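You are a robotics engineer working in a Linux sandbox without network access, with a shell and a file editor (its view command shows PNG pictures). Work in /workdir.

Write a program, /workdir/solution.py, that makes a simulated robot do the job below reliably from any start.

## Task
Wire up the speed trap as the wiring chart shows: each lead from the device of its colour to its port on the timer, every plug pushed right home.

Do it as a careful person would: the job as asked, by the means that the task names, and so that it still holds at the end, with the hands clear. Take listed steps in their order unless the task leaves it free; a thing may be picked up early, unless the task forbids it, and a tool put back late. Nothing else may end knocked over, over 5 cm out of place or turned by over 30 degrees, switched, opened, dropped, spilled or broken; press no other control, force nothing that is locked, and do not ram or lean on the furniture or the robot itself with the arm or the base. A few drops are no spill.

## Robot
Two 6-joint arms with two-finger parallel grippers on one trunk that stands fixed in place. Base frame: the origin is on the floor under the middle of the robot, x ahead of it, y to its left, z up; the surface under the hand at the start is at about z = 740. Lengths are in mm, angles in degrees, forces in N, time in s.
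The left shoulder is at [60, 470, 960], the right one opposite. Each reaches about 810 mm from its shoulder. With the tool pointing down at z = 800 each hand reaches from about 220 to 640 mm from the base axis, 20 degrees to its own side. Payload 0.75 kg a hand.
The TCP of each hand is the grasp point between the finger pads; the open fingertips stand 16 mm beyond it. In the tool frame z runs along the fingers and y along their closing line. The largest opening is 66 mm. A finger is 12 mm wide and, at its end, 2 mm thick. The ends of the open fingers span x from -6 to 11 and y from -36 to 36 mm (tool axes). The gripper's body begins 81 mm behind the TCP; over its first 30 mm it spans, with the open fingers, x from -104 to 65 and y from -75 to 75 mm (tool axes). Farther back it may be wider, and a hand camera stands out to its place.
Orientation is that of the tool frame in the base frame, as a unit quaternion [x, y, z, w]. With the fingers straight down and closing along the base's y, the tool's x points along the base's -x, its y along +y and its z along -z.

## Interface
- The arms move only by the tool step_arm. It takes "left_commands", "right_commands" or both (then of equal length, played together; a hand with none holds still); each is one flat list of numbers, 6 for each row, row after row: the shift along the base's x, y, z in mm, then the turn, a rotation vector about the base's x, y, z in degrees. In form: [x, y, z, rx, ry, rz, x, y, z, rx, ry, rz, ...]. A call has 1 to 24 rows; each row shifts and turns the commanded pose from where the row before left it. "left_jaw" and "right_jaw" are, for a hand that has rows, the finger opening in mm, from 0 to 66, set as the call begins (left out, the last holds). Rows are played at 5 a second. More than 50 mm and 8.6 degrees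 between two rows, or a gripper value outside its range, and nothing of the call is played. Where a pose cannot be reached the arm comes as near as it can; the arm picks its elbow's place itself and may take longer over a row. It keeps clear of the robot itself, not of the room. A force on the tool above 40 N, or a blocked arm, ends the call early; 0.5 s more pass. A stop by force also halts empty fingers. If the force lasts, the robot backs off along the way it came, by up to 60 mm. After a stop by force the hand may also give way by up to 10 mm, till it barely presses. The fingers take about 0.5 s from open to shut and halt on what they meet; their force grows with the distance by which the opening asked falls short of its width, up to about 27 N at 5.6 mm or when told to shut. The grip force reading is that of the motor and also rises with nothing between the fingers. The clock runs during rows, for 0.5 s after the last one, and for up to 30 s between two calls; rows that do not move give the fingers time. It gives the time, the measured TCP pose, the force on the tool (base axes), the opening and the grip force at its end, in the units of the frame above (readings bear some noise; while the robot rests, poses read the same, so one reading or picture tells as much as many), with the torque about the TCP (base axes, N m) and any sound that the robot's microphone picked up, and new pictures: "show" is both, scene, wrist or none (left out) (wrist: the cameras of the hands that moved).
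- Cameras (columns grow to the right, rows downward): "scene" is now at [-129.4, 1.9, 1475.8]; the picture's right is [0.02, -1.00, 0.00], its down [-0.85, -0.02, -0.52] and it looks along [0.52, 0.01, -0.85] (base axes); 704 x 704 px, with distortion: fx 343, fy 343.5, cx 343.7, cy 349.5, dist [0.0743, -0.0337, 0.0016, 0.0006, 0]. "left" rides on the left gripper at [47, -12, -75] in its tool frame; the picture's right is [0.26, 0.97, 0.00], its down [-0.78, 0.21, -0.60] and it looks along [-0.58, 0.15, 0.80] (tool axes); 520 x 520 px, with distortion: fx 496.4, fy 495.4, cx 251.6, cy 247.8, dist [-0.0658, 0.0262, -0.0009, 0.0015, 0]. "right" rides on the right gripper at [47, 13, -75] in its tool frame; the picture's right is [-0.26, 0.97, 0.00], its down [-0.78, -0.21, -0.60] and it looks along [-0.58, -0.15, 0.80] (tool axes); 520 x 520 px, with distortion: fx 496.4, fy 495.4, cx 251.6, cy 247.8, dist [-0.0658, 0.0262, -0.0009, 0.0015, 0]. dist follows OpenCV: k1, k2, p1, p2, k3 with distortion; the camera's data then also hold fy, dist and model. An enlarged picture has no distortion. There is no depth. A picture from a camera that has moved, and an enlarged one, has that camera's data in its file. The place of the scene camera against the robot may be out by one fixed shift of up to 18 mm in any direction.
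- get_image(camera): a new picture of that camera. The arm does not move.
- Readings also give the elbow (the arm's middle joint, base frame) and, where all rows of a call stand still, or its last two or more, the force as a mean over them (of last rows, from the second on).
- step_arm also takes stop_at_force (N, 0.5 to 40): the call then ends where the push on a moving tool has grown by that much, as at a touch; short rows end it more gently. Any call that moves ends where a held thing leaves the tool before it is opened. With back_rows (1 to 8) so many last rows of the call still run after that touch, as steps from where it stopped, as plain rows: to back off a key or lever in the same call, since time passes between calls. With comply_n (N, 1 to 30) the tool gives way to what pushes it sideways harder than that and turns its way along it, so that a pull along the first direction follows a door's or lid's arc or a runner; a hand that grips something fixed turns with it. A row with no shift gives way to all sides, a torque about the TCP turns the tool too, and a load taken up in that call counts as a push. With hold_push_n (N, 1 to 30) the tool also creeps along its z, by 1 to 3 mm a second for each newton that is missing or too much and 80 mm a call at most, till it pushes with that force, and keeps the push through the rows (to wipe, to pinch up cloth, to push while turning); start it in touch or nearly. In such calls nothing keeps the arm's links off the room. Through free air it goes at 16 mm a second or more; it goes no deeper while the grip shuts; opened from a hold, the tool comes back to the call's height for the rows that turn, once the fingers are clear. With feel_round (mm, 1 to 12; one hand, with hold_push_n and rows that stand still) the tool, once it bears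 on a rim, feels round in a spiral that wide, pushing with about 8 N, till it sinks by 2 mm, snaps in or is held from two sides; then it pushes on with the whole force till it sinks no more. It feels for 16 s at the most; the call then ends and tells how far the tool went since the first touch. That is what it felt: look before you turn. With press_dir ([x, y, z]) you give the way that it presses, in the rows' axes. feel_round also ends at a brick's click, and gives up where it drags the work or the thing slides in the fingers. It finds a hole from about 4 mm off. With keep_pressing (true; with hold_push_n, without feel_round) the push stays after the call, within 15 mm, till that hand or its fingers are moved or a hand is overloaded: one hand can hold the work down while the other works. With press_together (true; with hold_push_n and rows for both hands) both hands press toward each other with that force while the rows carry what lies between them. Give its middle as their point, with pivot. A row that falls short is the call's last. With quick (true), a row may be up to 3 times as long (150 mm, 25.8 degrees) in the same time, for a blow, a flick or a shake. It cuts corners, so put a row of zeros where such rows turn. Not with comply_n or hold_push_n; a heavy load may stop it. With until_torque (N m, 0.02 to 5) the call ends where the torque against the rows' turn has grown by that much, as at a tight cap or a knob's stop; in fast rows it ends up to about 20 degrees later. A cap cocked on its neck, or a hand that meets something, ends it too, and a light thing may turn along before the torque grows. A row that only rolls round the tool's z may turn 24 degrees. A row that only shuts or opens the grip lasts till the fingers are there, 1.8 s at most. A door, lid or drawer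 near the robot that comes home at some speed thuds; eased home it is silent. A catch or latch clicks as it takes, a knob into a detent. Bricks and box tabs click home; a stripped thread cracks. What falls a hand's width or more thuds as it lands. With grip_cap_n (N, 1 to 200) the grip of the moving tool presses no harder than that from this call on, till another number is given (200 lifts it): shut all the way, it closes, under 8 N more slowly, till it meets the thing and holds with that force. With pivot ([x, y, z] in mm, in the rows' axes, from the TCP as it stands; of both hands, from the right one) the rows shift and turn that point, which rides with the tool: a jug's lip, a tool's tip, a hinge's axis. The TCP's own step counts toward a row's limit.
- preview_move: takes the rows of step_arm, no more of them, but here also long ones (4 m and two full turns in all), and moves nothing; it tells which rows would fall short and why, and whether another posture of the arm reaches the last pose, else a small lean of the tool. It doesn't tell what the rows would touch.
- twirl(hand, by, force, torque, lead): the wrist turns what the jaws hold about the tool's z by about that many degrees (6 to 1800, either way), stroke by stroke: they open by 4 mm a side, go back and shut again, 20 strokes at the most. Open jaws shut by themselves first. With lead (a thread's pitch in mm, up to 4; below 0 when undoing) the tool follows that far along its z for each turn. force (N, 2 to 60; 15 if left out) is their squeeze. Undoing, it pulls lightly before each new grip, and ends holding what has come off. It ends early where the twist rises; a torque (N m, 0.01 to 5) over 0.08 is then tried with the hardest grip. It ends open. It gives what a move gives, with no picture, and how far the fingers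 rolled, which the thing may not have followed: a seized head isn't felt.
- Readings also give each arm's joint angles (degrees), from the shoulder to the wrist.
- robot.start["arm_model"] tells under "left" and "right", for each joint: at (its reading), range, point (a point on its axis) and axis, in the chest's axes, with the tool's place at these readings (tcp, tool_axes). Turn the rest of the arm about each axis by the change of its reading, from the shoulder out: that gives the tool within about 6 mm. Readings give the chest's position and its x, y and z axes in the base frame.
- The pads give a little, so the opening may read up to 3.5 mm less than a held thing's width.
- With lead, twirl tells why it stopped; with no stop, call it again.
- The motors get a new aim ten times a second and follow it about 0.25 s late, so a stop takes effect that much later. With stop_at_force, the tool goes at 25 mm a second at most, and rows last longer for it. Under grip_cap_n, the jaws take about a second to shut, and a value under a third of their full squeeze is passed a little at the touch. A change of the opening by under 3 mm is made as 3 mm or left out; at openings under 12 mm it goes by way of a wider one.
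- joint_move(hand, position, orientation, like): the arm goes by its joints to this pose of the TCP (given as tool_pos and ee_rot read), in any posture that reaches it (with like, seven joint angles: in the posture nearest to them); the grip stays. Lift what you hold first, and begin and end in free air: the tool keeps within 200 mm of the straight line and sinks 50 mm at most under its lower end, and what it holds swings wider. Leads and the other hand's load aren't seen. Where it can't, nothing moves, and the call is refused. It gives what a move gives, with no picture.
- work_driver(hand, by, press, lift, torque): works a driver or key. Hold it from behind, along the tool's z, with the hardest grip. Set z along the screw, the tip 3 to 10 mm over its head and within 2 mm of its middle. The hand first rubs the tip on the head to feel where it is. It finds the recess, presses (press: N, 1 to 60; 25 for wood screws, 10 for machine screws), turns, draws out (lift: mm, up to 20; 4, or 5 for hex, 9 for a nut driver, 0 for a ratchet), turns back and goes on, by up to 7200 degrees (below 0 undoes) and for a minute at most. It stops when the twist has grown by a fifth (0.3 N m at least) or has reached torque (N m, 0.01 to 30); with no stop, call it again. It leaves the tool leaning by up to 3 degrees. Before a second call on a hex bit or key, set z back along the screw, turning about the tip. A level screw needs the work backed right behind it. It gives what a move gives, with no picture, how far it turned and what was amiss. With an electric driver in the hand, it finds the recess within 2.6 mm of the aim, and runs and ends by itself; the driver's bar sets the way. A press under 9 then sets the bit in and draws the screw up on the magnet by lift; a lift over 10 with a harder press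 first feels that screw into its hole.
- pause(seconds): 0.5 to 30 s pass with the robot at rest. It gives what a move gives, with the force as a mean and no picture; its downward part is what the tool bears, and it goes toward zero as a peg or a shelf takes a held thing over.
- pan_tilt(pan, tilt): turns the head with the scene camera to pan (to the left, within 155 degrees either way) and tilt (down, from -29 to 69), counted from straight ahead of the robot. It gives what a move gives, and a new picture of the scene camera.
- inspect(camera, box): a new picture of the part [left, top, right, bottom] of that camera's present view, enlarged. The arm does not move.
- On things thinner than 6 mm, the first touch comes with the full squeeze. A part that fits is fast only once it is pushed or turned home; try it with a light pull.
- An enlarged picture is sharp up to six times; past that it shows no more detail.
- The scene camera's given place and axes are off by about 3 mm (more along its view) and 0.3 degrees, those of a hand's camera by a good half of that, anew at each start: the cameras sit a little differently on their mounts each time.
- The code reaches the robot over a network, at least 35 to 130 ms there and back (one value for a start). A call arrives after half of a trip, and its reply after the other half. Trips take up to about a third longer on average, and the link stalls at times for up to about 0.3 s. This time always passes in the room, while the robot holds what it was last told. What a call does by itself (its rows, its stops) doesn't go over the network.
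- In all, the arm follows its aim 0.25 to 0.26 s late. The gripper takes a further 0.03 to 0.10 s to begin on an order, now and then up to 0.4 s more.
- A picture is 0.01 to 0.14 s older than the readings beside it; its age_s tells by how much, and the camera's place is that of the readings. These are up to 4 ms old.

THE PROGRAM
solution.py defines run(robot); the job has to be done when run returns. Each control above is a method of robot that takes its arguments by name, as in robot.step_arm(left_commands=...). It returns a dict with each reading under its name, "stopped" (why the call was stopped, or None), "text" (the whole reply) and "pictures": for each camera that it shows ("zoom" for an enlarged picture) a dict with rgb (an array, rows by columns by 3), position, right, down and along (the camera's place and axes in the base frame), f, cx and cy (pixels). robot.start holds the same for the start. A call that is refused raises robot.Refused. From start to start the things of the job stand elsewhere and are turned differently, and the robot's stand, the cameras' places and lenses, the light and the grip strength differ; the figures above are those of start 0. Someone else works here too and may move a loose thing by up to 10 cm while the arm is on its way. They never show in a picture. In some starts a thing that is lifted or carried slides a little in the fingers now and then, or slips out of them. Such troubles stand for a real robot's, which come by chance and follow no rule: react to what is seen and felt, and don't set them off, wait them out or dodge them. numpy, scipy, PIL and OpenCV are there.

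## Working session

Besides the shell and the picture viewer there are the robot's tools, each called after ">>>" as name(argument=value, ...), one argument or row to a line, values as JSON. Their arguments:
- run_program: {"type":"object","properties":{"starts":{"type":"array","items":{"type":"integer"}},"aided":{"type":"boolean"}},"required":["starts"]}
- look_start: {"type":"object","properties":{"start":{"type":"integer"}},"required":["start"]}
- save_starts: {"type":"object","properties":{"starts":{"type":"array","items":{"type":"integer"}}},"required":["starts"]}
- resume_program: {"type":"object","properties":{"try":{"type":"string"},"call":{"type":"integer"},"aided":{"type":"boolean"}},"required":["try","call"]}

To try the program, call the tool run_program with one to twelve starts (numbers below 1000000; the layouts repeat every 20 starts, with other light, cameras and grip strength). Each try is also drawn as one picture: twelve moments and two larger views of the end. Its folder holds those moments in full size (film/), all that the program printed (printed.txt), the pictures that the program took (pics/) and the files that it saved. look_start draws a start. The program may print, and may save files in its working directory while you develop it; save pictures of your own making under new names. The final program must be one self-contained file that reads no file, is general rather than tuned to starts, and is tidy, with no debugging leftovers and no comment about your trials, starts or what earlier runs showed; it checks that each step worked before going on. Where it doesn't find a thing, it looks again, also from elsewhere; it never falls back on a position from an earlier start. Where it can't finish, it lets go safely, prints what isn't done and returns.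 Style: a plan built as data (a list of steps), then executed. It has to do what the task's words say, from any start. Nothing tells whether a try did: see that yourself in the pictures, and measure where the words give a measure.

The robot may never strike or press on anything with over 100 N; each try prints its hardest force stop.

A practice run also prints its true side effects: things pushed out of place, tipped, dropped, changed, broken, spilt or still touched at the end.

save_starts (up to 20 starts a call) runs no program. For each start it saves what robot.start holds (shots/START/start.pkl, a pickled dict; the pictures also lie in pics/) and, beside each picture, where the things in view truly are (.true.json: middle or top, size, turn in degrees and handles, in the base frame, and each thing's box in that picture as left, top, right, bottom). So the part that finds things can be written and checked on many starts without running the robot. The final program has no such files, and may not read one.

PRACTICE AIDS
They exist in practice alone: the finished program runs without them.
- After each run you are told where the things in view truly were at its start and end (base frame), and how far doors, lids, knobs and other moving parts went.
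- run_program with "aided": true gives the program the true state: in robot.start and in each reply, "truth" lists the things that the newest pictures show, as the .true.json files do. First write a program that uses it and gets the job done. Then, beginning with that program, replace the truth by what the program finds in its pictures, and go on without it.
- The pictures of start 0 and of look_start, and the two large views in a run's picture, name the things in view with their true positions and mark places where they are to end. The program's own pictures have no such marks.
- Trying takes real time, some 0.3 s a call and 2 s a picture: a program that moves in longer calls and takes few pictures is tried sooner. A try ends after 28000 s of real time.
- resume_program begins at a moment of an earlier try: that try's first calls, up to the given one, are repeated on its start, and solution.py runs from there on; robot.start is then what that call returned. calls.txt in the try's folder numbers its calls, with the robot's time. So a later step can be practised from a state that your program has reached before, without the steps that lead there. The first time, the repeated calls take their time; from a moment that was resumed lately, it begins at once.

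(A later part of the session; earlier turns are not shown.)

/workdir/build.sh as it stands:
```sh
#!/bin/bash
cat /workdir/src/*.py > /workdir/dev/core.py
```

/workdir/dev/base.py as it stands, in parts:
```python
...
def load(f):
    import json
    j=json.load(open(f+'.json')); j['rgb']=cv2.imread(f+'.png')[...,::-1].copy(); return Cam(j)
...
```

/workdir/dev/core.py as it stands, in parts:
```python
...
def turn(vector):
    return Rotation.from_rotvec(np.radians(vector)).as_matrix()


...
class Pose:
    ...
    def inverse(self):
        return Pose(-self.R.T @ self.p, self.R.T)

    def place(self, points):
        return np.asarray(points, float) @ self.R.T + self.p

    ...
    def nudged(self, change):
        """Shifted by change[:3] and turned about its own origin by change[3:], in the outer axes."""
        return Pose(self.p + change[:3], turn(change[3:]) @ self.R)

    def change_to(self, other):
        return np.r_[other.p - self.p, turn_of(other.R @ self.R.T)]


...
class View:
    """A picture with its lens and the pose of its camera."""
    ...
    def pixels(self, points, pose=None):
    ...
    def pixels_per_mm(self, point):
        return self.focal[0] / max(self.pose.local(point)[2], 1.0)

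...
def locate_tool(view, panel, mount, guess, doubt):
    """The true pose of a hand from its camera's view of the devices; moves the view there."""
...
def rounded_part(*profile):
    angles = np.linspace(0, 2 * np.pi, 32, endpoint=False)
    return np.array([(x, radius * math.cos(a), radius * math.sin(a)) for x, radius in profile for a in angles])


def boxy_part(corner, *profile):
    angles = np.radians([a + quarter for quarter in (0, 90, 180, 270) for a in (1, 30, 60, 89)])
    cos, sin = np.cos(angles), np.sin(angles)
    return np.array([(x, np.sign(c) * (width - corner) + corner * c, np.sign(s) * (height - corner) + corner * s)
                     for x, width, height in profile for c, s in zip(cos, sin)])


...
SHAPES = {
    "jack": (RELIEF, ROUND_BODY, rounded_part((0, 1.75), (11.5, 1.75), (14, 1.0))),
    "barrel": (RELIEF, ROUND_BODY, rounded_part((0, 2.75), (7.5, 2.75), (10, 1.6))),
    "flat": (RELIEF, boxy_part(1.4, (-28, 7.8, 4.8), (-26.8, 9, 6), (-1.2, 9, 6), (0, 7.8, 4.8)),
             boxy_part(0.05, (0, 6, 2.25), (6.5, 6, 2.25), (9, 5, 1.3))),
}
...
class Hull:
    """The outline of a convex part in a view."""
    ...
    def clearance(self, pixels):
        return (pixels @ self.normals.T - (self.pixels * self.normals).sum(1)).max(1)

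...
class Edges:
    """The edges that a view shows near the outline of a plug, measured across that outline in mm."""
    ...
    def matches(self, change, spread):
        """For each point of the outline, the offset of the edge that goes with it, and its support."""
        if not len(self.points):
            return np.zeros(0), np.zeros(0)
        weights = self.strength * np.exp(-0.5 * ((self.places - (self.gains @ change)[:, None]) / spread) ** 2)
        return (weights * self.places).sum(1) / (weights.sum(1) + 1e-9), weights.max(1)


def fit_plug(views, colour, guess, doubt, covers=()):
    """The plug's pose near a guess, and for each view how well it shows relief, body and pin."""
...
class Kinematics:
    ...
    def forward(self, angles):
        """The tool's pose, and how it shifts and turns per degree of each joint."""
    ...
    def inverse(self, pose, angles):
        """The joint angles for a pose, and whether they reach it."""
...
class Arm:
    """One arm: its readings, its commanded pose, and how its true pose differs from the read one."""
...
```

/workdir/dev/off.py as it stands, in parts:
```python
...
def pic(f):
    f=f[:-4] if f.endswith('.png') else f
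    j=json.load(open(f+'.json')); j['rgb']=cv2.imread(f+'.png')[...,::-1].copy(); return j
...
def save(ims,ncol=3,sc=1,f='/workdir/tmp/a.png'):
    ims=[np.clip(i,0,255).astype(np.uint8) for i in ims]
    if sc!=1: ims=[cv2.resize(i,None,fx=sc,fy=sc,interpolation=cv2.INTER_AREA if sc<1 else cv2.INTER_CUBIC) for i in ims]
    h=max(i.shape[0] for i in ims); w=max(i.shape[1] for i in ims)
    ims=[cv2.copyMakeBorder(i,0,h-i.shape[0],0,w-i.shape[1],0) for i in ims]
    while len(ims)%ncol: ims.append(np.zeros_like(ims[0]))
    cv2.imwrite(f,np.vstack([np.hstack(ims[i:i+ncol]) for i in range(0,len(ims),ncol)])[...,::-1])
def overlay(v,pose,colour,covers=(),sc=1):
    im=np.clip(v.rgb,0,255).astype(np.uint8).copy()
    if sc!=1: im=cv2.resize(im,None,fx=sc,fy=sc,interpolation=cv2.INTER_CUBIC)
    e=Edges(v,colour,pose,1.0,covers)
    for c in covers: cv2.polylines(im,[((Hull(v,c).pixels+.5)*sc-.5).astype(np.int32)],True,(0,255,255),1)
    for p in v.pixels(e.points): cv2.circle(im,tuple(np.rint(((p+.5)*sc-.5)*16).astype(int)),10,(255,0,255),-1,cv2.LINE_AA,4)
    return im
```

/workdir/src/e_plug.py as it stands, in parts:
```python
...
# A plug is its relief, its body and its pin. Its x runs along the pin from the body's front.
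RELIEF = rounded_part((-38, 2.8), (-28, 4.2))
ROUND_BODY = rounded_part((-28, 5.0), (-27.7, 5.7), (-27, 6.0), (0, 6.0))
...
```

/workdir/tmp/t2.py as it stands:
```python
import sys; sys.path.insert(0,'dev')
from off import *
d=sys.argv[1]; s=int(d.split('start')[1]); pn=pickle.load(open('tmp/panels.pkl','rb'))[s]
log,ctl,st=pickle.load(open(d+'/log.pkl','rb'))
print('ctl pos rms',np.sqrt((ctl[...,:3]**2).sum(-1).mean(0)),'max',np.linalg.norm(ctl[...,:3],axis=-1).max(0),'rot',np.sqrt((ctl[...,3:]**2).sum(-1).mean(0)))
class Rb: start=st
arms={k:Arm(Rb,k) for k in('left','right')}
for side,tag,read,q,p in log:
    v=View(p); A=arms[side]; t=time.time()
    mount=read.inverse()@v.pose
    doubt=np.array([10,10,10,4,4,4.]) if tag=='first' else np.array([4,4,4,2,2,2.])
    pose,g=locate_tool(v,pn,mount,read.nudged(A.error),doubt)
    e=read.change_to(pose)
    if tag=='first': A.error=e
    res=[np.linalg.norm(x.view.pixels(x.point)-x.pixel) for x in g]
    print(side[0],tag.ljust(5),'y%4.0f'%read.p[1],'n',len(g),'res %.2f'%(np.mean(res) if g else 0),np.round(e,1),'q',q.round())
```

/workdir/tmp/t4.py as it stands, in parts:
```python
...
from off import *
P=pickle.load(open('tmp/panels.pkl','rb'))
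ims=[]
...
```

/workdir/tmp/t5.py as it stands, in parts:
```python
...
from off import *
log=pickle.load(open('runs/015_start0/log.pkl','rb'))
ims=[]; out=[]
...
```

View /workdir/tmp/a.png

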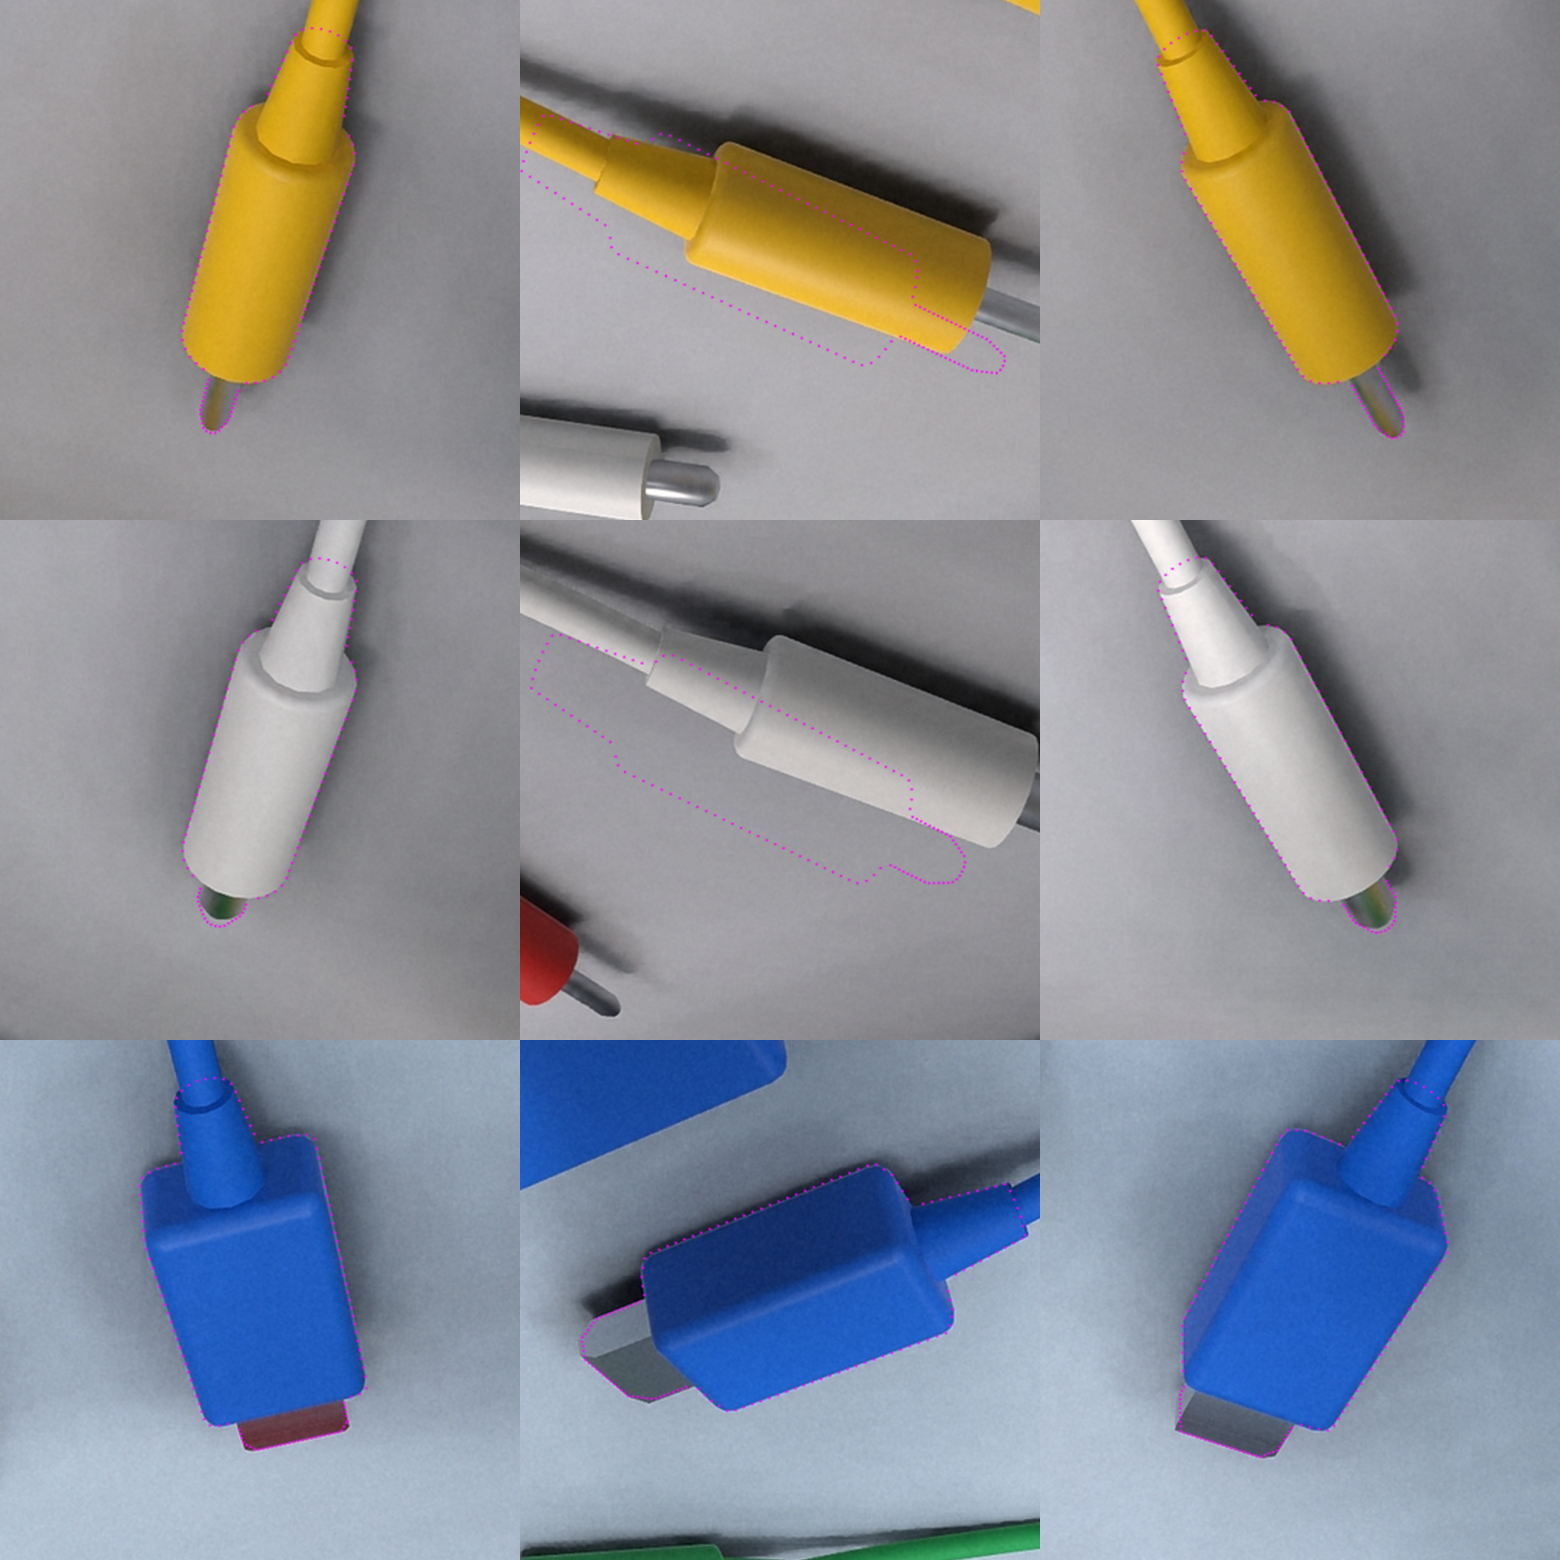

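```bash
cd /workdir && cat > tmp/t6.py <<'E'
import sys; sys.path.insert(0,'dev')
from off import *
import core
from scipy.optimize import minimize
out=pickle.load(open('tmp/close.pkl','rb'))
for i in (1,4):
    v,c,p=out[i]
    best=max((fit_plug([v],c,p@Pose(np.array([dx,dy,0.]),np.eye(3)),[3,3,.7,.3,1,4]) for dx in (4,8,12) for dy in (-16,-12,-8,-4,0)),key=lambda r:r[1].sum())
    print(best[1]); out[i]=(v,c,best[0])
def setshape(kind,x):
    if kind=='flat':
        L,w,h,cr,pw,ph,pl,tl,tw,th=x
        core.SHAPES[kind]=(rounded_part((-L-10,2.7),(-L,4.0)),boxy_part(cr,(-L,w-.8*cr,h-.8*cr),(-L+cr,w,h),(-cr,w,h),(0,w-.8*cr,h-.8*cr)),boxy_part(.05,(0,pw,ph),(pl-tl,pw,ph),(pl,tw,th)))
    else:
        L,r,r1,r2,pr,pl,tl,tr=x
        core.SHAPES[kind]=(rounded_part((-L-10,r1),(-L,r2)),rounded_part((-L,r-1),(-L+.3,r-.3),(-L+1,r),(0,r)),rounded_part((0,pr),(pl-tl,pr),(pl,tr)))
for kind,idx,x0 in (('jack',(0,1,2),[28,6,2.8,4.2,1.75,14,2.5,1]),('barrel',(3,4,5),[28,6,2.8,4.2,2.75,9.5,2.5,1.6]),('flat',(6,7,8),[28,9,6,1.4,6,2.25,9,2.5,5.5,1.3])):
    x=np.array(x0,float)
    for it in range(3):
        setshape(kind,x)
        for i in idx:
            v,c,p=out[i]; out[i]=(v,c,fit_plug([v],c,p,[.3,.3,.3,.1,.3,.3])[0])
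        # matched edge pixels
        M=[]
        for i in idx:
            v,c,p=out[i]; e=Edges(v,c,p,1.0,()); o,s=e.matches(np.zeros(6),.45 if it<2 else .25); k=s>.25
            M.append((v,p,(v.pixels(e.points)+e.normals*o[:,None]*v.pixels_per_mm(p.p))[k],e.parts[k]))
        def res(y):
            setshape(kind,y[:len(x)]); r=[]
            for j,(v,p,pix,parts) in enumerate(M):
                d=y[len(x)+6*j:len(x)+6*j+6]; q=p@Pose(d[:3],turn(d[3:]))
                for k,part in enumerate(core.SHAPES[kind]): r.append(Hull(v,q.place(part)).clearance(pix[parts==k])/v.pixels_per_mm(p.p))
                r.append(d*.05)
            pr=np.zeros(len(x))+.05; pr[1]=30
            return np.r_[np.concatenate(r),(y[:len(x)]-x0)*pr]
        sol=least_squares(res,np.r_[x,np.zeros(18)],loss='soft_l1',f_scale=.1,diff_step=None,x_scale=1,jac='3-point'); x=sol.x[:len(x)]
        for j,i in enumerate(idx):
            d=sol.x[len(x)+6*j:len(x)+6*j+6]; v,c,p=out[i]; out[i]=(v,c,p@Pose(d[:3],turn(d[3:])))
        print(kind,x,'rms',np.sqrt(np.mean(sol.fun**2)).round(3))
ims=[]
for v,c,p in out:
    im=overlay(v,p,c,sc=3); u=v.pixels(p.place([2,0,0]))*3; ims.append(cv2.getRectSubPix(im,(460,460),(float(u[0]),float(u[1]))))
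save(ims,3)
E
python3 tmp/t6.py
```

```text
[[0.66 0.92 0.81]]
[[0.31 0.18 0.29]]
jack [27.84  6.    2.78  4.06  1.61 13.6   1.89  0.97] rms 0.055
jack [27.73  6.    2.77  4.05  1.56 13.48  1.58  0.98] rms 0.057
jack [27.73  6.    2.77  4.05  1.6  13.53  1.49  1.  ] rms 0.04
barrel [27.99  6.    2.8   4.05  2.67  9.29  2.08  1.51] rms 0.105
barrel [28.07  6.    2.79  4.02  2.64  9.43  2.14  1.36] rms 0.113
barrel [28.06  6.    2.79  4.01  2.64  9.42  1.86  1.38] rms 0.069
flat [28.04  9.    5.8   1.37  6.03  2.29  9.1   2.25  5.35  0.87] rms 0.065
flat [27.98  9.    5.75  1.36  6.01  2.35  9.17  2.24  5.23  0.67] rms 0.063
flat [27.94  9.    5.74  1.37  6.02  2.34  9.1   2.14  5.3   0.69] rms 0.062
```

View /workdir/tmp/a.png

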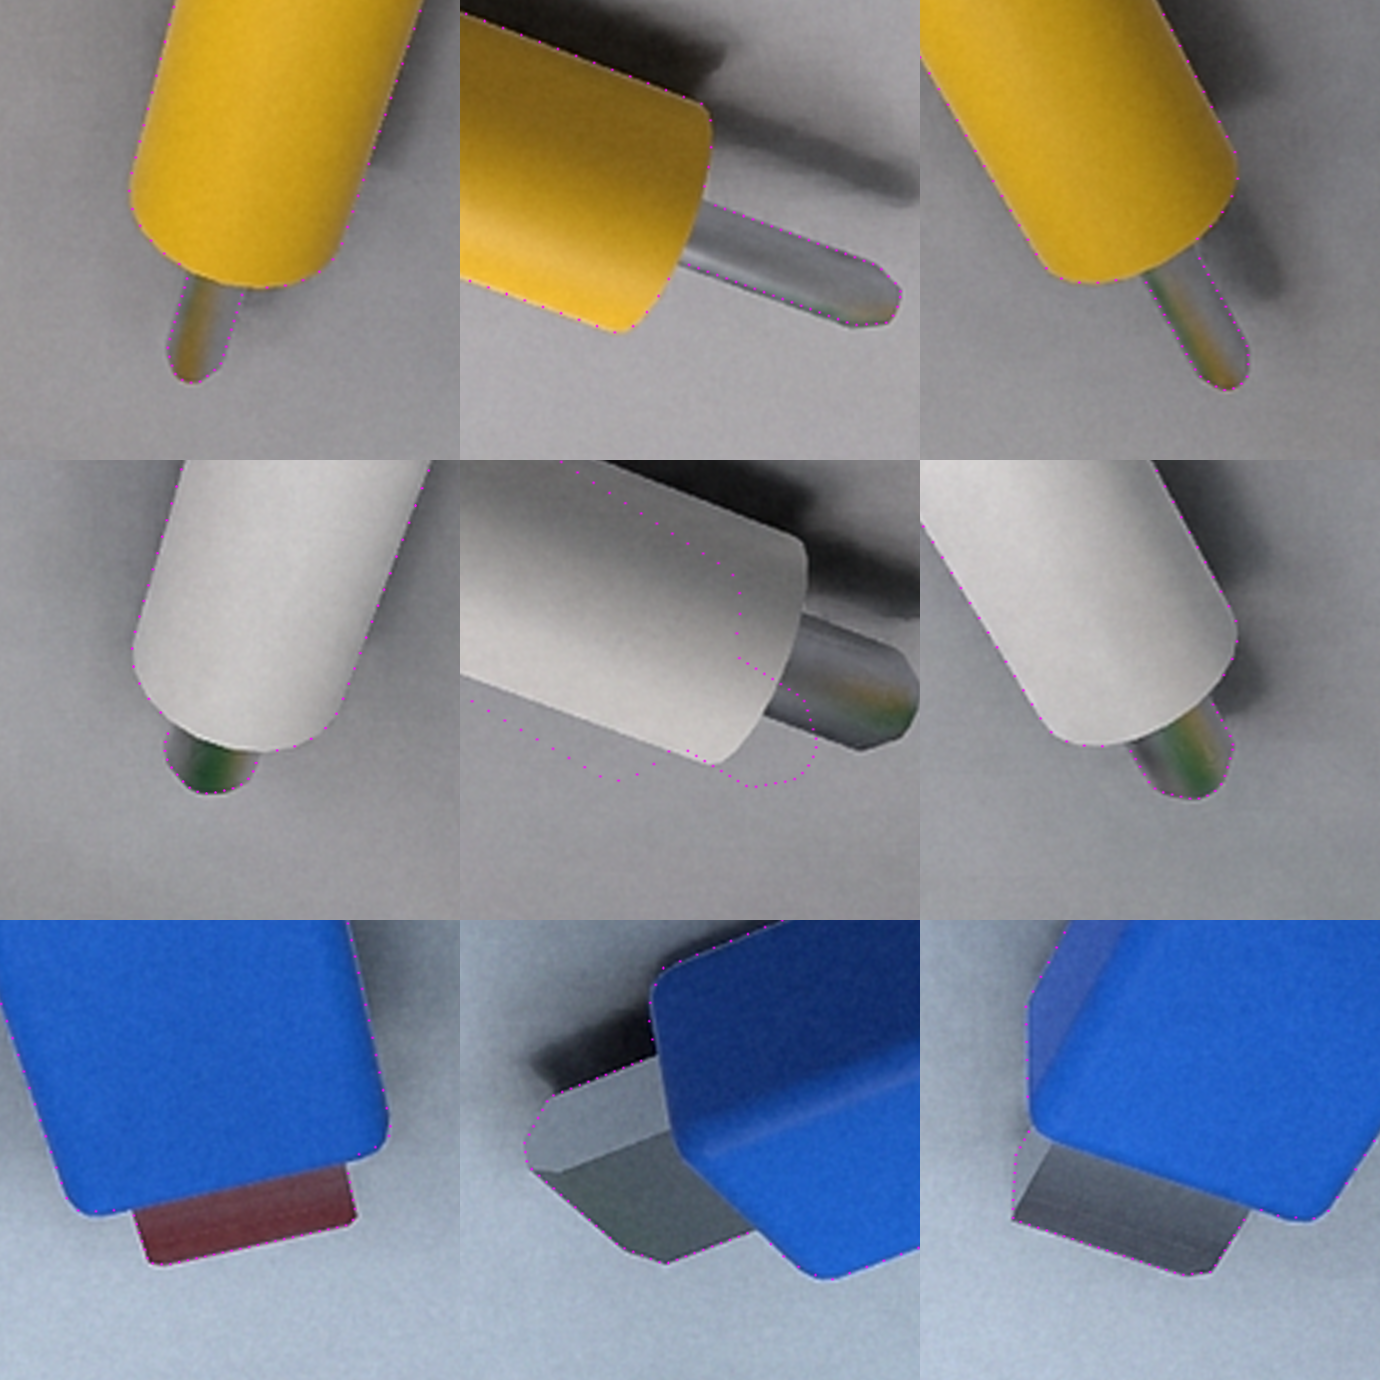

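```bash
cd /workdir && python3 - <<'E'
s=open('src/e_plug.py').read()
a=s.index('RELIEF = '); b=s.index('PIN = ')
s=s[:a]+'''RELIEF = rounded_part((-38, 2.8), (-28, 4.05))
ROUND_BODY = rounded_part((-28, 5.0), (-27.7, 5.7), (-27, 6.0), (0, 6.0))
SHAPES = {
    "jack": (RELIEF, ROUND_BODY, rounded_part((0, 1.68), (12, 1.68), (13.8, 0.95))),
    "barrel": (RELIEF, ROUND_BODY, rounded_part((0, 2.7), (7.6, 2.7), (9.5, 1.45))),
    "flat": (RELIEF, boxy_part(1.4, (-28, 7.9, 4.7), (-26.6, 9, 5.8), (-1.4, 9, 5.8), (0, 7.9, 4.7)),
             boxy_part(0.05, (0, 6, 2.3), (6.9, 6, 2.3), (9.05, 5.3, 0.8))),
}
'''+s[b:]
open('src/e_plug.py','w').write(s)
E
./build.sh; python3 tmp/t2.py runs/010_start0 | sed 's/  */ /g'; python3 tmp/t2.py runs/010_start4 | sed 's/  */ /g'
```

```text
ctl pos rms [2.22 1.69 1.87 2.22 2.01] max [4.29 3.19 2.9 4.62 4.21] rot [0.45 0.51 0.57 0.51 0.5 ]
l first y 251 n 6 res 0.12 [17.8 2.6 -4.8 1.8 1. -1.1] q [ 44. 8. 126. -26. 34. 64.]
l far y 336 n 2 res 0.05 [16.8 2.2 -5.5 2.1 1.7 -1.3] q [ 27. 13. 134. -30. 17. 54.]
l yaw+ y 337 n 1 res 0.00 [17.7 3. -4.7 1.8 1. -0.9] q [ 32. 18. 129. -39. 28. 91.]
l yaw- y 337 n 5 res 0.23 [13.2 -2.4 -7.6 0.8 1.9 -1.9] q [ 21. 14. 135. 10. 11. -13.]
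l near y 336 n 2 res 0.05 [15.9 1.8 -6.8 2. 1.7 -1.3] q [ 23. 22. 120. -24. 20. 44.]
l roll y 334 n 2 res 0.12 [14.9 -5.9 -6.8 0.2 2. -2.9] q [ 13. 20. 124. 47. 17. -26.]
l far y 246 n 6 res 0.52 [17.3 2.6 -5.2 1.7 0.8 -1.4] q [ 41. 19. 122. -32. 26. 68.]
l yaw+ y 251 n 4 res 0.11 [17.7 3.4 -3.7 1.7 0.9 -1.4] q [ 44. 25. 117. -33. 37. 96.]
l yaw- y 248 n 5 res 0.20 [14.3 0.4 -6.8 1.5 1.6 -1.6] q [ 35. 19. 125. -10. 16. 20.]
l near y 248 n 2 res 0.03 [16.7 2.1 -6. 1.8 1.4 -1.1] q [ 35. 27. 110. -28. 28. 58.]
l roll y 245 n 3 res 0.05 [13.2 -3.6 -7.5 0.5 1.9 -2.3] q [ 27. 24. 117. 28. 15. 4.]
l far y 160 n 4 res 0.11 [17.9 2.1 -3.9 1.8 1. -1. ] q [ 50. 27. 107. -30. 36. 73.]
l yaw+ y 158 n 6 res 0.15 [17.1 2.9 -4. 1.6 0.6 -1.3] q [ 52. 33. 100. -27. 46. 96.]
l yaw- y 159 n 5 res 0.17 [14.5 0.6 -5.9 1.8 1. -1.1] q [ 46. 27. 112. -16. 24. 35.]
l near y 159 n 4 res 1.35 [16.5 1.3 -4.5 1.8 2.1 -0.4] q [ 44. 35. 95. -24. 37. 62.]
l roll y 158 n 4 res 0.18 [14. -1.2 -7.6 1.4 1.5 -1.6] q [ 38. 30. 106. 5. 18. 37.]
l far y 65 n 6 res 0.11 [17.6 2.7 -3.4 1.7 0.9 -1.1] q [ 58. 38. 86. -24. 47. 73.]
l yaw+ y 69 n 8 res 0.19 [16.4 3.1 -3.4 1.5 0.4 -1.2] q [ 58. 44. 78. -24. 58. 96.]
l yaw- y 69 n 8 res 0.41 [15.5 1.3 -5.4 1.7 0.8 -1.2] q [ 54. 36. 93. -17. 34. 42.]
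l near y 68 n 5 res 0.11 [16.3 2.3 -4.5 1.7 1.2 -1. ] q [ 51. 45. 74. -20. 49. 63.]
l roll y 68 n 5 res 0.12 [14.8 0.5 -6.6 1.7 1.4 -1.4] q [47. 39. 88. -7. 27. 56.]
l obs y 335 n 2 res 0.04 [16.3 1.2 -6.9 1.8 1.8 -1.5] q [ 23. 10. 121. -14. 32. 33.]
l obs y 335 n 0 res 0.00 [17.8 2.6 -4.8 1.8 1. -1.1] q [ 4. 17. 122. 55. 41. -109.]
l obs y 242 n 5 res 0.17 [16.5 2.1 -6.5 1.8 1.1 -1.2] q [ 36. 16. 112. -19. 36. 50.]
l obs y 249 n 0 res 0.00 [17.8 2.6 -4.8 1.8 1. -1.1] q [ 18. 20. 118. 57. 34. -99.]
r first y-114 n 4 res 0.14 [12.9 -0.2 -1. 0.7 -0.5 -0. ] q [ 57. 24. 101. -23. 46. 72.]
r far y-200 n 2 res 0.04 [12.3 0.8 -1.5 0.4 0. 0.4] q [ 46. 24. 114. -29. 31. 70.]
r yaw+ y-198 n 4 res 0.24 [11.7 2.8 -2.5 0. 0.4 -0.5] q [ 42. 23. 118. -14. 21. 30.]
r yaw- y-198 n 2 res 0.07 [12.2 0.7 -0.6 0.6 -0.3 0.4] q [ 49. 28. 108. -33. 42. 99.]
r near y-197 n 2 res 0.05 [12. 1.5 -2.5 0.3 0. 0.3] q [ 40. 31. 102. -23. 32. 58.]
r roll y-197 n 2 res 0.08 [10.5 1.7 -3.8 0.1 0.6 0.4] q [ 33. 27. 111. 13. 16. 25.]
r far y-113 n 4 res 0.13 [11.8 0.6 -1.2 0.6 -0.4 0.1] q [ 54. 32. 97. -27. 41. 73.]
r yaw+ y-111 n 6 res 0.83 [11.5 2.1 -3.5 0.3 -0.5 -0.4] q [ 51. 32. 102. -17. 29. 40.]
r yaw- y-113 n 3 res 0.12 [11.3 0.7 -0.5 0.6 -0.8 0.2] q [ 56. 38. 90. -27. 52. 98.]
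r near y-112 n 2 res 0.03 [12.4 0.9 -2. 0.3 -0.2 0.2] q [ 48. 40. 85. -21. 43. 62.]
r roll y-112 n 2 res 0.05 [10.8 1.3 -3.5 0.2 0.3 0.3] q [43. 34. 97. -2. 22. 48.]
r far y -41 n 6 res 0.19 [12.6 1.3 -0.8 0.5 -0.3 -0.5] q [ 59. 41. 80. -23. 50. 72.]
r yaw+ y -44 n 7 res 0.15 [11.8 2.5 -1.7 0.1 0.1 -0.8] q [ 56. 40. 86. -16. 38. 43.]
r yaw- y -41 n 5 res 0.25 [12.1 1.3 -1.3 0.4 -1.2 -0.6] q [ 60. 47. 70. -24. 63. 96.]
r near y -43 n 2 res 0.02 [12.4 0.7 -1.9 0.5 -0.2 0.2] q [ 52. 50. 66. -19. 53. 62.]
r roll y -40 n 3 res 0.09 [11.7 1.6 -3.4 0.2 0.5 -0.3] q [49. 42. 82. -7. 30. 57.]
r obs y-196 n 3 res 0.06 [13.8 1.1 -2.8 0.2 -0.2 -0.6] q [ 41. 21. 102. -19. 42. 53.]
r obs y-198 n 9 res 0.12 [ 8.8 1.5 -5.1 -0.7 0.6 -0.1] q [ 26. 22. 113. 53. 32. -88.]
r obs y-104 n 2 res 0.06 [12.8 -0. -2.1 0.3 -0.5 0. ] q [ 50. 31. 87. -18. 49. 58.]
r obs y-112 n 13 res 0.15 [ 9.6 2.5 -5. -0.5 0.5 -0.2] q [ 36. 28. 102. 46. 28. -71.]
ctl pos rms [3.11 2.23 2.82 2.52 2.45] max [5.99 4.18 7.7 5.16 4.58] rot [0.45 0.44 0.49 0.59 0.59]
l first y 286 n 5 res 0.11 [ 3.8 -20.3 1.5 2.7 -1.2 -3.3] q [ 40. 5. 133. -26. 30. 61.]
l far y 372 n 4 res 0.14 [ 1.3 -21.7 0.6 2.6 0.1 -3.6] q [ 21. 10. 138. -29. 15. 49.]
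l yaw+ y 372 n 2 res 0.06 [ 3.2 -21.9 1.1 2.6 -0.7 -4.2] q [ 27. 15. 134. -42. 24. 89.]
l yaw- y 372 n 6 res 0.28 [ -2.4 -21.7 -2.1 1.9 0.2 -4.2] q [ 15. 12. 138. 23. 10. -31.]
l near y 370 n 3 res 0.14 [ 0.9 -21.8 -0.3 2.7 0.1 -3.6] q [ 18. 20. 125. -22. 16. 37.]
l roll y 368 n 4 res 0.16 [ -4.2 -24.5 -3. 2.3 0.5 -3.7] q [ 7. 18. 127. 53. 19. -38.]
l far y 285 n 4 res 0.10 [ 2.1 -21.4 1.1 2.4 -0.6 -3.7] q [ 37. 16. 129. -35. 22. 68.]
l yaw+ y 283 n 4 res 0.08 [ 3.3 -21.5 1.9 2.3 -1.3 -4. ] q [ 40. 20. 123. -34. 33. 93.]
l yaw- y 284 n 5 res 0.20 [ -1.8 -20.5 -1.1 2.3 -0.3 -3.7] q [ 31. 16. 131. -10. 13. 15.]
l near y 284 n 4 res 0.19 [ 1.1 -21.4 0.1 2.7 -0.7 -3.6] q [ 31. 24. 117. -26. 24. 54.]
l roll y 283 n 4 res 0.17 [ -4.4 -23.2 -3.2 2.3 0.2 -3.8] q [ 22. 21. 122. 38. 13. -11.]
l far y 197 n 6 res 0.13 [ 2.1 -20.9 2.5 2.2 -1.1 -3.5] q [ 48. 23. 115. -32. 32. 74.]
l yaw+ y 192 n 6 res 0.16 [ 3.7 -21.8 2. 2.4 -1.8 -3.3] q [ 50. 29. 108. -30. 42. 97.]
l yaw- y 194 n 8 res 0.24 [ -0.5 -19.8 0.1 2.2 -0.8 -3.2] q [ 43. 23. 119. -18. 19. 34.]
l near y 194 n 2 res 0.08 [ 2. -21. 1.1 2.7 -0.6 -3.6] q [ 41. 31. 103. -25. 34. 61.]
l roll y 193 n 4 res 0.12 [ -3.6 -22. -1.9 2.5 0.3 -3.4] q [ 35. 26. 113. 10. 15. 29.]
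l far y 107 n 8 res 0.16 [ 2.2 -20.3 3.1 2.2 -1.6 -3.1] q [ 56. 32. 98. -26. 41. 73.]
l yaw+ y 102 n 7 res 0.21 [ 2.9 -21. 2.6 2.3 -2.4 -3.1] q [ 57. 39. 88. -25. 53. 98.]
l yaw- y 102 n 7 res 0.18 [ -0.6 -19.4 1. 2.3 -1.3 -3.1] q [ 53. 32. 102. -18. 30. 41.]
l near y 105 n 5 res 0.19 [ 1.7 -20.3 1.7 2.6 -1.4 -2.9] q [ 49. 40. 85. -23. 44. 64.]
l roll y 102 n 6 res 0.20 [ -2.8 -20.5 -1.6 2.6 -0.8 -3.3] q [44. 34. 97. -5. 22. 52.]
l obs y 371 n 2 res 0.04 [ 2.3 -19.7 -0.5 3.2 -0.2 -3. ] q [ 18. 7. 125. -12. 29. 27.]
l obs y 369 n 0 res 0.00 [ 3.8 -20.3 1.5 2.7 -1.2 -3.3] q [ -1. 16. 124. 54. 43. -113.]
l obs y 280 n 5 res 0.11 [ 2.5 -19.2 0.2 3. -1.1 -3.2] q [ 32. 12. 117. -18. 33. 45.]
l obs y 284 n 0 res 0.00 [ 3.8 -20.3 1.5 2.7 -1.2 -3.3] q [ 13. 18. 122. 58. 35. -103.]
r first y -79 n 4 res 0.13 [ -1.5 -17.1 -2.5 2.3 2.2 -4.3] q [ 61. 28. 94. -23. 50. 74.]
r far y-164 n 2 res 0.03 [ -1.5 -18.1 -1.5 2.4 1.7 -4.9] q [ 51. 26. 109. -27. 35. 71.]
r yaw+ y-163 n 3 res 0.02 [ 0.3 -18. -1. 2.3 1.1 -5.3] q [ 47. 26. 114. -17. 24. 37.]
r yaw- y-163 n 0 res 0.00 [ -1.5 -17.1 -2.5 2.3 2.2 -4.3] q [ 53. 31. 103. -31. 45. 100.]
r near y-162 n 2 res 0.04 [ -0.2 -18.8 -1.5 2.6 1.7 -4.9] q [ 44. 34. 98. -22. 36. 61.]
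r roll y-163 n 2 res 0.09 [ 2.1 -20.3 -0.2 2.5 0.8 -5.4] q [ 38. 29. 108. 4. 18. 38.]
r far y -75 n 4 res 0.12 [ -1.3 -18.7 -2.4 2.5 2.1 -4.2] q [ 58. 36. 91. -26. 45. 75.]
r yaw+ y -76 n 5 res 0.14 [ -0.6 -17.3 -1.3 2.4 1.7 -5. ] q [ 54. 35. 96. -16. 33. 42.]
r yaw- y -78 n 2 res 0.06 [ -2.3 -17.2 -2.7 3. 2.2 -4.6] q [ 59. 41. 82. -26. 57. 99.]
r near y -77 n 4 res 0.09 [ -0.4 -18.8 -2.5 2.8 1.7 -4. ] q [ 51. 44. 78. -20. 47. 63.]
r roll y -76 n 3 res 0.08 [ 2.8 -19.9 -0.8 2.7 1.8 -4.5] q [47. 37. 92. -7. 25. 55.]
r far y -6 n 4 res 0.17 [ -1.1 -18.1 -2.6 2.5 2.5 -3.8] q [ 62. 46. 70. -22. 56. 73.]
r yaw+ y -8 n 7 res 0.23 [ 1. -18.1 -1.2 2.4 2.3 -4.2] q [ 59. 44. 78. -15. 43. 44.]
r yaw- y -6 n 4 res 0.17 [ -3.5 -18.3 -3.9 2.6 1.9 -3.3] q [ 63. 54. 58. -23. 69. 97.]
r near y -7 n 4 res 0.21 [ -0.8 -18.5 -2.8 2.8 2.2 -3.4] q [ 55. 55. 55. -18. 59. 64.]
r roll y -9 n 4 res 0.20 [ 2.1 -19.4 -1.1 2.7 2.1 -4.2] q [ 52. 46. 76. -10. 34. 62.]
r obs y-161 n 2 res 0.05 [ -0.8 -17.3 -2.4 2.7 1.6 -4.4] q [ 46. 24. 98. -20. 45. 58.]
r obs y-163 n 1 res 0.02 [ -1.4 -18.7 -5.1 0.6 3. -4.9] q [ 30. 23. 111. 52. 30. -82.]
r obs y -68 n 2 res 0.04 [ -1.1 -17.3 -2.4 2.8 1.9 -4.4] q [ 53. 35. 81. -19. 52. 62.]
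r obs y -76 n 10 res 0.17 [ 6.8 -20.5 1.4 2.2 1.1 -4.9] q [ 40. 30. 97. 41. 29. -63.]
```

```bash
cd /workdir && cat > tmp/t7.py <<'E'
import sys; sys.path.insert(0,'dev')
from off import *
for d in ('runs/010_start0','runs/010_start4'):
  s=int(d.split('start')[1]); pn=pickle.load(open('tmp/panels.pkl','rb'))[s]
  log,ctl,st=pickle.load(open(d+'/log.pkl','rb'))
  class Rb: start=st
  for sd in ('left','right'):
    A=Arm(Rb,sd); data=[]
    for side,tag,read,q,p in log:
        if side!=sd: continue
        v=View(p); mount=read.inverse()@v.pose
        doubt=np.array([10,10,10,4,4,4.]) if tag=='first' else np.array([4,4,4,2,2,2.])
        pose,g=locate_tool(v,pn,mount,read.nudged(A.error),doubt)
        if tag=='first': A.error=read.change_to(pose)
        data.append((tag,read,q,mount,g,v))
    def H(read,q,flex):
        J=A.chain.forward(q)[1]
        T=np.kron(np.eye(2),read.R)
        cols=[J,np.eye(6)[:,:3],T]
        if flex: cols.append(J*(J[2]/5))
        return np.hstack(cols)
    for flex in (0,1):
        sig=np.r_[[2.]*6,[15]*3,[1.2]*3,[.3]*3,[.5]*6*flex]
        def fit(D):
            def res(x):
                r=[x/sig]
                for tag,read,q,mount,g,v in D:
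                    cam=read.nudged(H(read,q,flex)@x)@mount
                    if g: r+= [((v.pixels(np.array([a.point for a in g]),cam)-[a.pixel for a in g])/v.pixels_per_mm(g[0].point)/.4).ravel()]
                return np.concatenate(r)
            sol=least_squares(res,np.zeros(len(sig)),loss='soft_l1'); return sol.x,sol.fun[len(sig):]*.4
        x,r=fit(data); print(s,sd,flex,'rms mm %.2f max %.1f'%(r.std(),np.abs(r).max()),x)
    for tag,read,q,mount,g,v in data:
        if tag=='obs': 
            e=H(read,q,1)@x; pose,g=locate_tool(v,pn,mount,read.nudged(e),np.array([3,3,3,1,1,1.])); print('   obs pred',e,len(g),read.change_to(pose)-e)
E
python3 tmp/t7.py | sed 's/  */ /g'
```

```text
0 left 0 rms mm 0.17 max 0.8 [ 0.33 -0.27 -0.35 -0.91 1.88 -0.81 16.03 0.6 -8.69 -0.83 -0.72 1.4 0.18 0.28 0.02]
0 left 1 rms mm 0.16 max 0.8 [ 0.33 -0.23 -0.31 -0.86 1.87 -0.83 15.96 0.51 -8.42 -0.87 -0.61 1.36 0.18 0.29 0.02 -0. -0. 0.06 0.29 -0.08 0. ]
 obs pred [14.81 1.52 -7.48 1.48 1.04 -1.42] 2 [-0.05 -0.34 0.64 0.24 0.14 -0.04]
 obs pred [11.79 -5.98 -5.52 -0.23 0.28 -2.73] 9 [-0.47 0.82 0.34 -0.18 -0.15 -0.08]
 obs pred [15.6 2.2 -6.81 1.71 0.58 -1.24] 5 [ 0.44 -0.14 0.03 0.04 0.27 0.03]
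 obs pred [11.01 -6.02 -5.71 -0.11 0.36 -2.78] 7 [-0.16 0.65 0.13 -0.23 -0.04 -0.09]
0 right 0 rms mm 0.17 max 0.9 [ 0.38 -0.09 -0.1 -1.53 0.07 2.02 10.61 1.35 -5.3 -0.69 -0.97 0.17 -0.24 0.09 0.03]
0 right 1 rms mm 0.17 max 0.9 [ 0.35 0.09 -0.08 -1.53 0.02 2.01 10.41 1.5 -4.15 -0.63 -0.86 0.36 -0.26 0.04 0.03 0. 0.04 0.05 -0.16 -0.21 -0. ]
 obs pred [12.61 1.23 -2.9 0.02 -0.82 -0.65] 3 [ 0.36 0.32 -0.04 -0.05 0.22 -0.06]
 obs pred [ 9.7 2.31 -5.35 -0.58 0.77 -0.06] 9 [-0.68 -0.57 0.05 -0.05 -0.21 -0.05]
 obs pred [12.52 1.35 -2.71 0.12 -0.95 -0.79] 2 [-0.19 -0.17 0.34 0.07 0.09 -0.02]
 obs pred [ 9.81 2.54 -5.02 -0.51 0.58 -0.14] 13 [-0.2 -0.04 -0.01 0. -0.13 -0.02]
4 left 0 rms mm 0.28 max 1.0 [ 1.22 0.31 -0.22 -3.97 0.63 0.55 4.91 -17.96 -3.31 1.83 0.1 -4.08 -0.13 -0.09 -0.01]
4 left 1 rms mm 0.25 max 1.0 [ 1.27 0.64 -0.09 -3.96 0.6 0.52 5.51 -18.09 -1.84 2.12 0.55 -4.49 -0.02 -0.14 -0.01 0. 0.08 0.2 -0.25 -0.22 -0. ]
 obs pred [ 1.81 -19.1 -0.18 2.98 -0.24 -3.31] 3 [-0.03 -0.2 -0.14 0.15 -0.02 -0.04]
 obs pred [ -4.59 -17.72 -6.45 2.01 0.9 -4.18] 6 [-1.73 0.32 0.44 0.13 -0.43 0.19]
 obs pred [ 2.24 -19.37 0.49 2.97 -1.1 -3.09] 5 [ 0.13 0.21 -0.33 0.06 -0.06 -0.08]
 obs pred [ -4.65 -17.7 -6.02 2.07 0.28 -4.2 ] 8 [-1.99 0.08 -0.2 0.03 -0.33 0.16]
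4 right 0 rms mm 1.42 max 15.0 [ -1.03 0.06 -0.15 2.78 -0.84 1.85 -3.22 -16.97 -2.67 0.06 -1.18 -1.06 0.19 -0.03 0.03]
4 right 1 rms mm 1.41 max 14.9 [ -0.99 0.24 -0.2 2.8 -0.76 1.87 -2.76 -16.91 -3. -0.03 -1.46 -2.03 0.11 -0.02 0.03 0. 0.05 0.02 0.28 0.37 -0. ]
 obs pred [ -1.41 -18.06 -2.74 2.86 1.19 -4.06] 2 [-0.09 0.17 0.16 -0.03 0.05 0.03]
 obs pred [ 7.91 -20.87 1.46 2.01 1.34 -5. ] 9 [-0.02 0.01 0.15 0.1 -0.32 0.15]
 obs pred [ -1.07 -18.08 -3.01 2.77 1.64 -3.77] 2 [-0.14 -0.12 0.25 0.04 0.06 -0.02]
 obs pred [ 7.82 -20.12 1.7 2.23 1.68 -4.76] 12 [-0.44 -0.27 0.13 -0.03 -0.15 -0.05]
```

```bash
cd /workdir && ls runs/007_start0/pics; cat runs/007_start0/pics/018*.json; python3 - <<'E'
import sys; sys.path.insert(0,'dev')
from off import *
fs=sorted(glob.glob('runs/007_start0/pics/*.png'))
fs=[f for f in fs if f.split('/')[-1][:3] in('018','019','020','021')]+sorted(glob.glob('runs/015_start0/pics/*left.png'))[1:2]+sorted(glob.glob('runs/015_start0/pics/*right.png'))[1:2]
print(fs)
save([pic(f)['rgb'] for f in fs],3)
E
```

```text
000_left.json
000_left.png
000_right.json
000_right.png
000_scene.json
000_scene.png
010_left.json
010_left.png
011_zoom.json
011_zoom.png
018_left.json
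018_left.png
019_right.json
019_right.png
020_zoom.json
020_zoom.png
021_zoom.json
021_zoom.png
{"position": [393.0, 258.2, 845.8], "right": [-0.2475, 0.9662, -0.0714], "down": [0.5941, 0.2095, 0.7766], "along": [0.7653, 0.1498, -0.626], "f": 496.4, "cx": 251.6, "cy": 247.8, "fy": 495.4, "dist": [-0.0658, 0.0262, -0.0009, 0.0015, 0], "model": "radial", "age_s": 0.017}['runs/007_start0/pics/018_left.png', 'runs/007_start0/pics/019_right.png', 'runs/007_start0/pics/020_zoom.png', 'runs/007_start0/pics/021_zoom.png', 'runs/015_start0/pics/002_left.png', 'runs/015_start0/pics/027_right.png']
```

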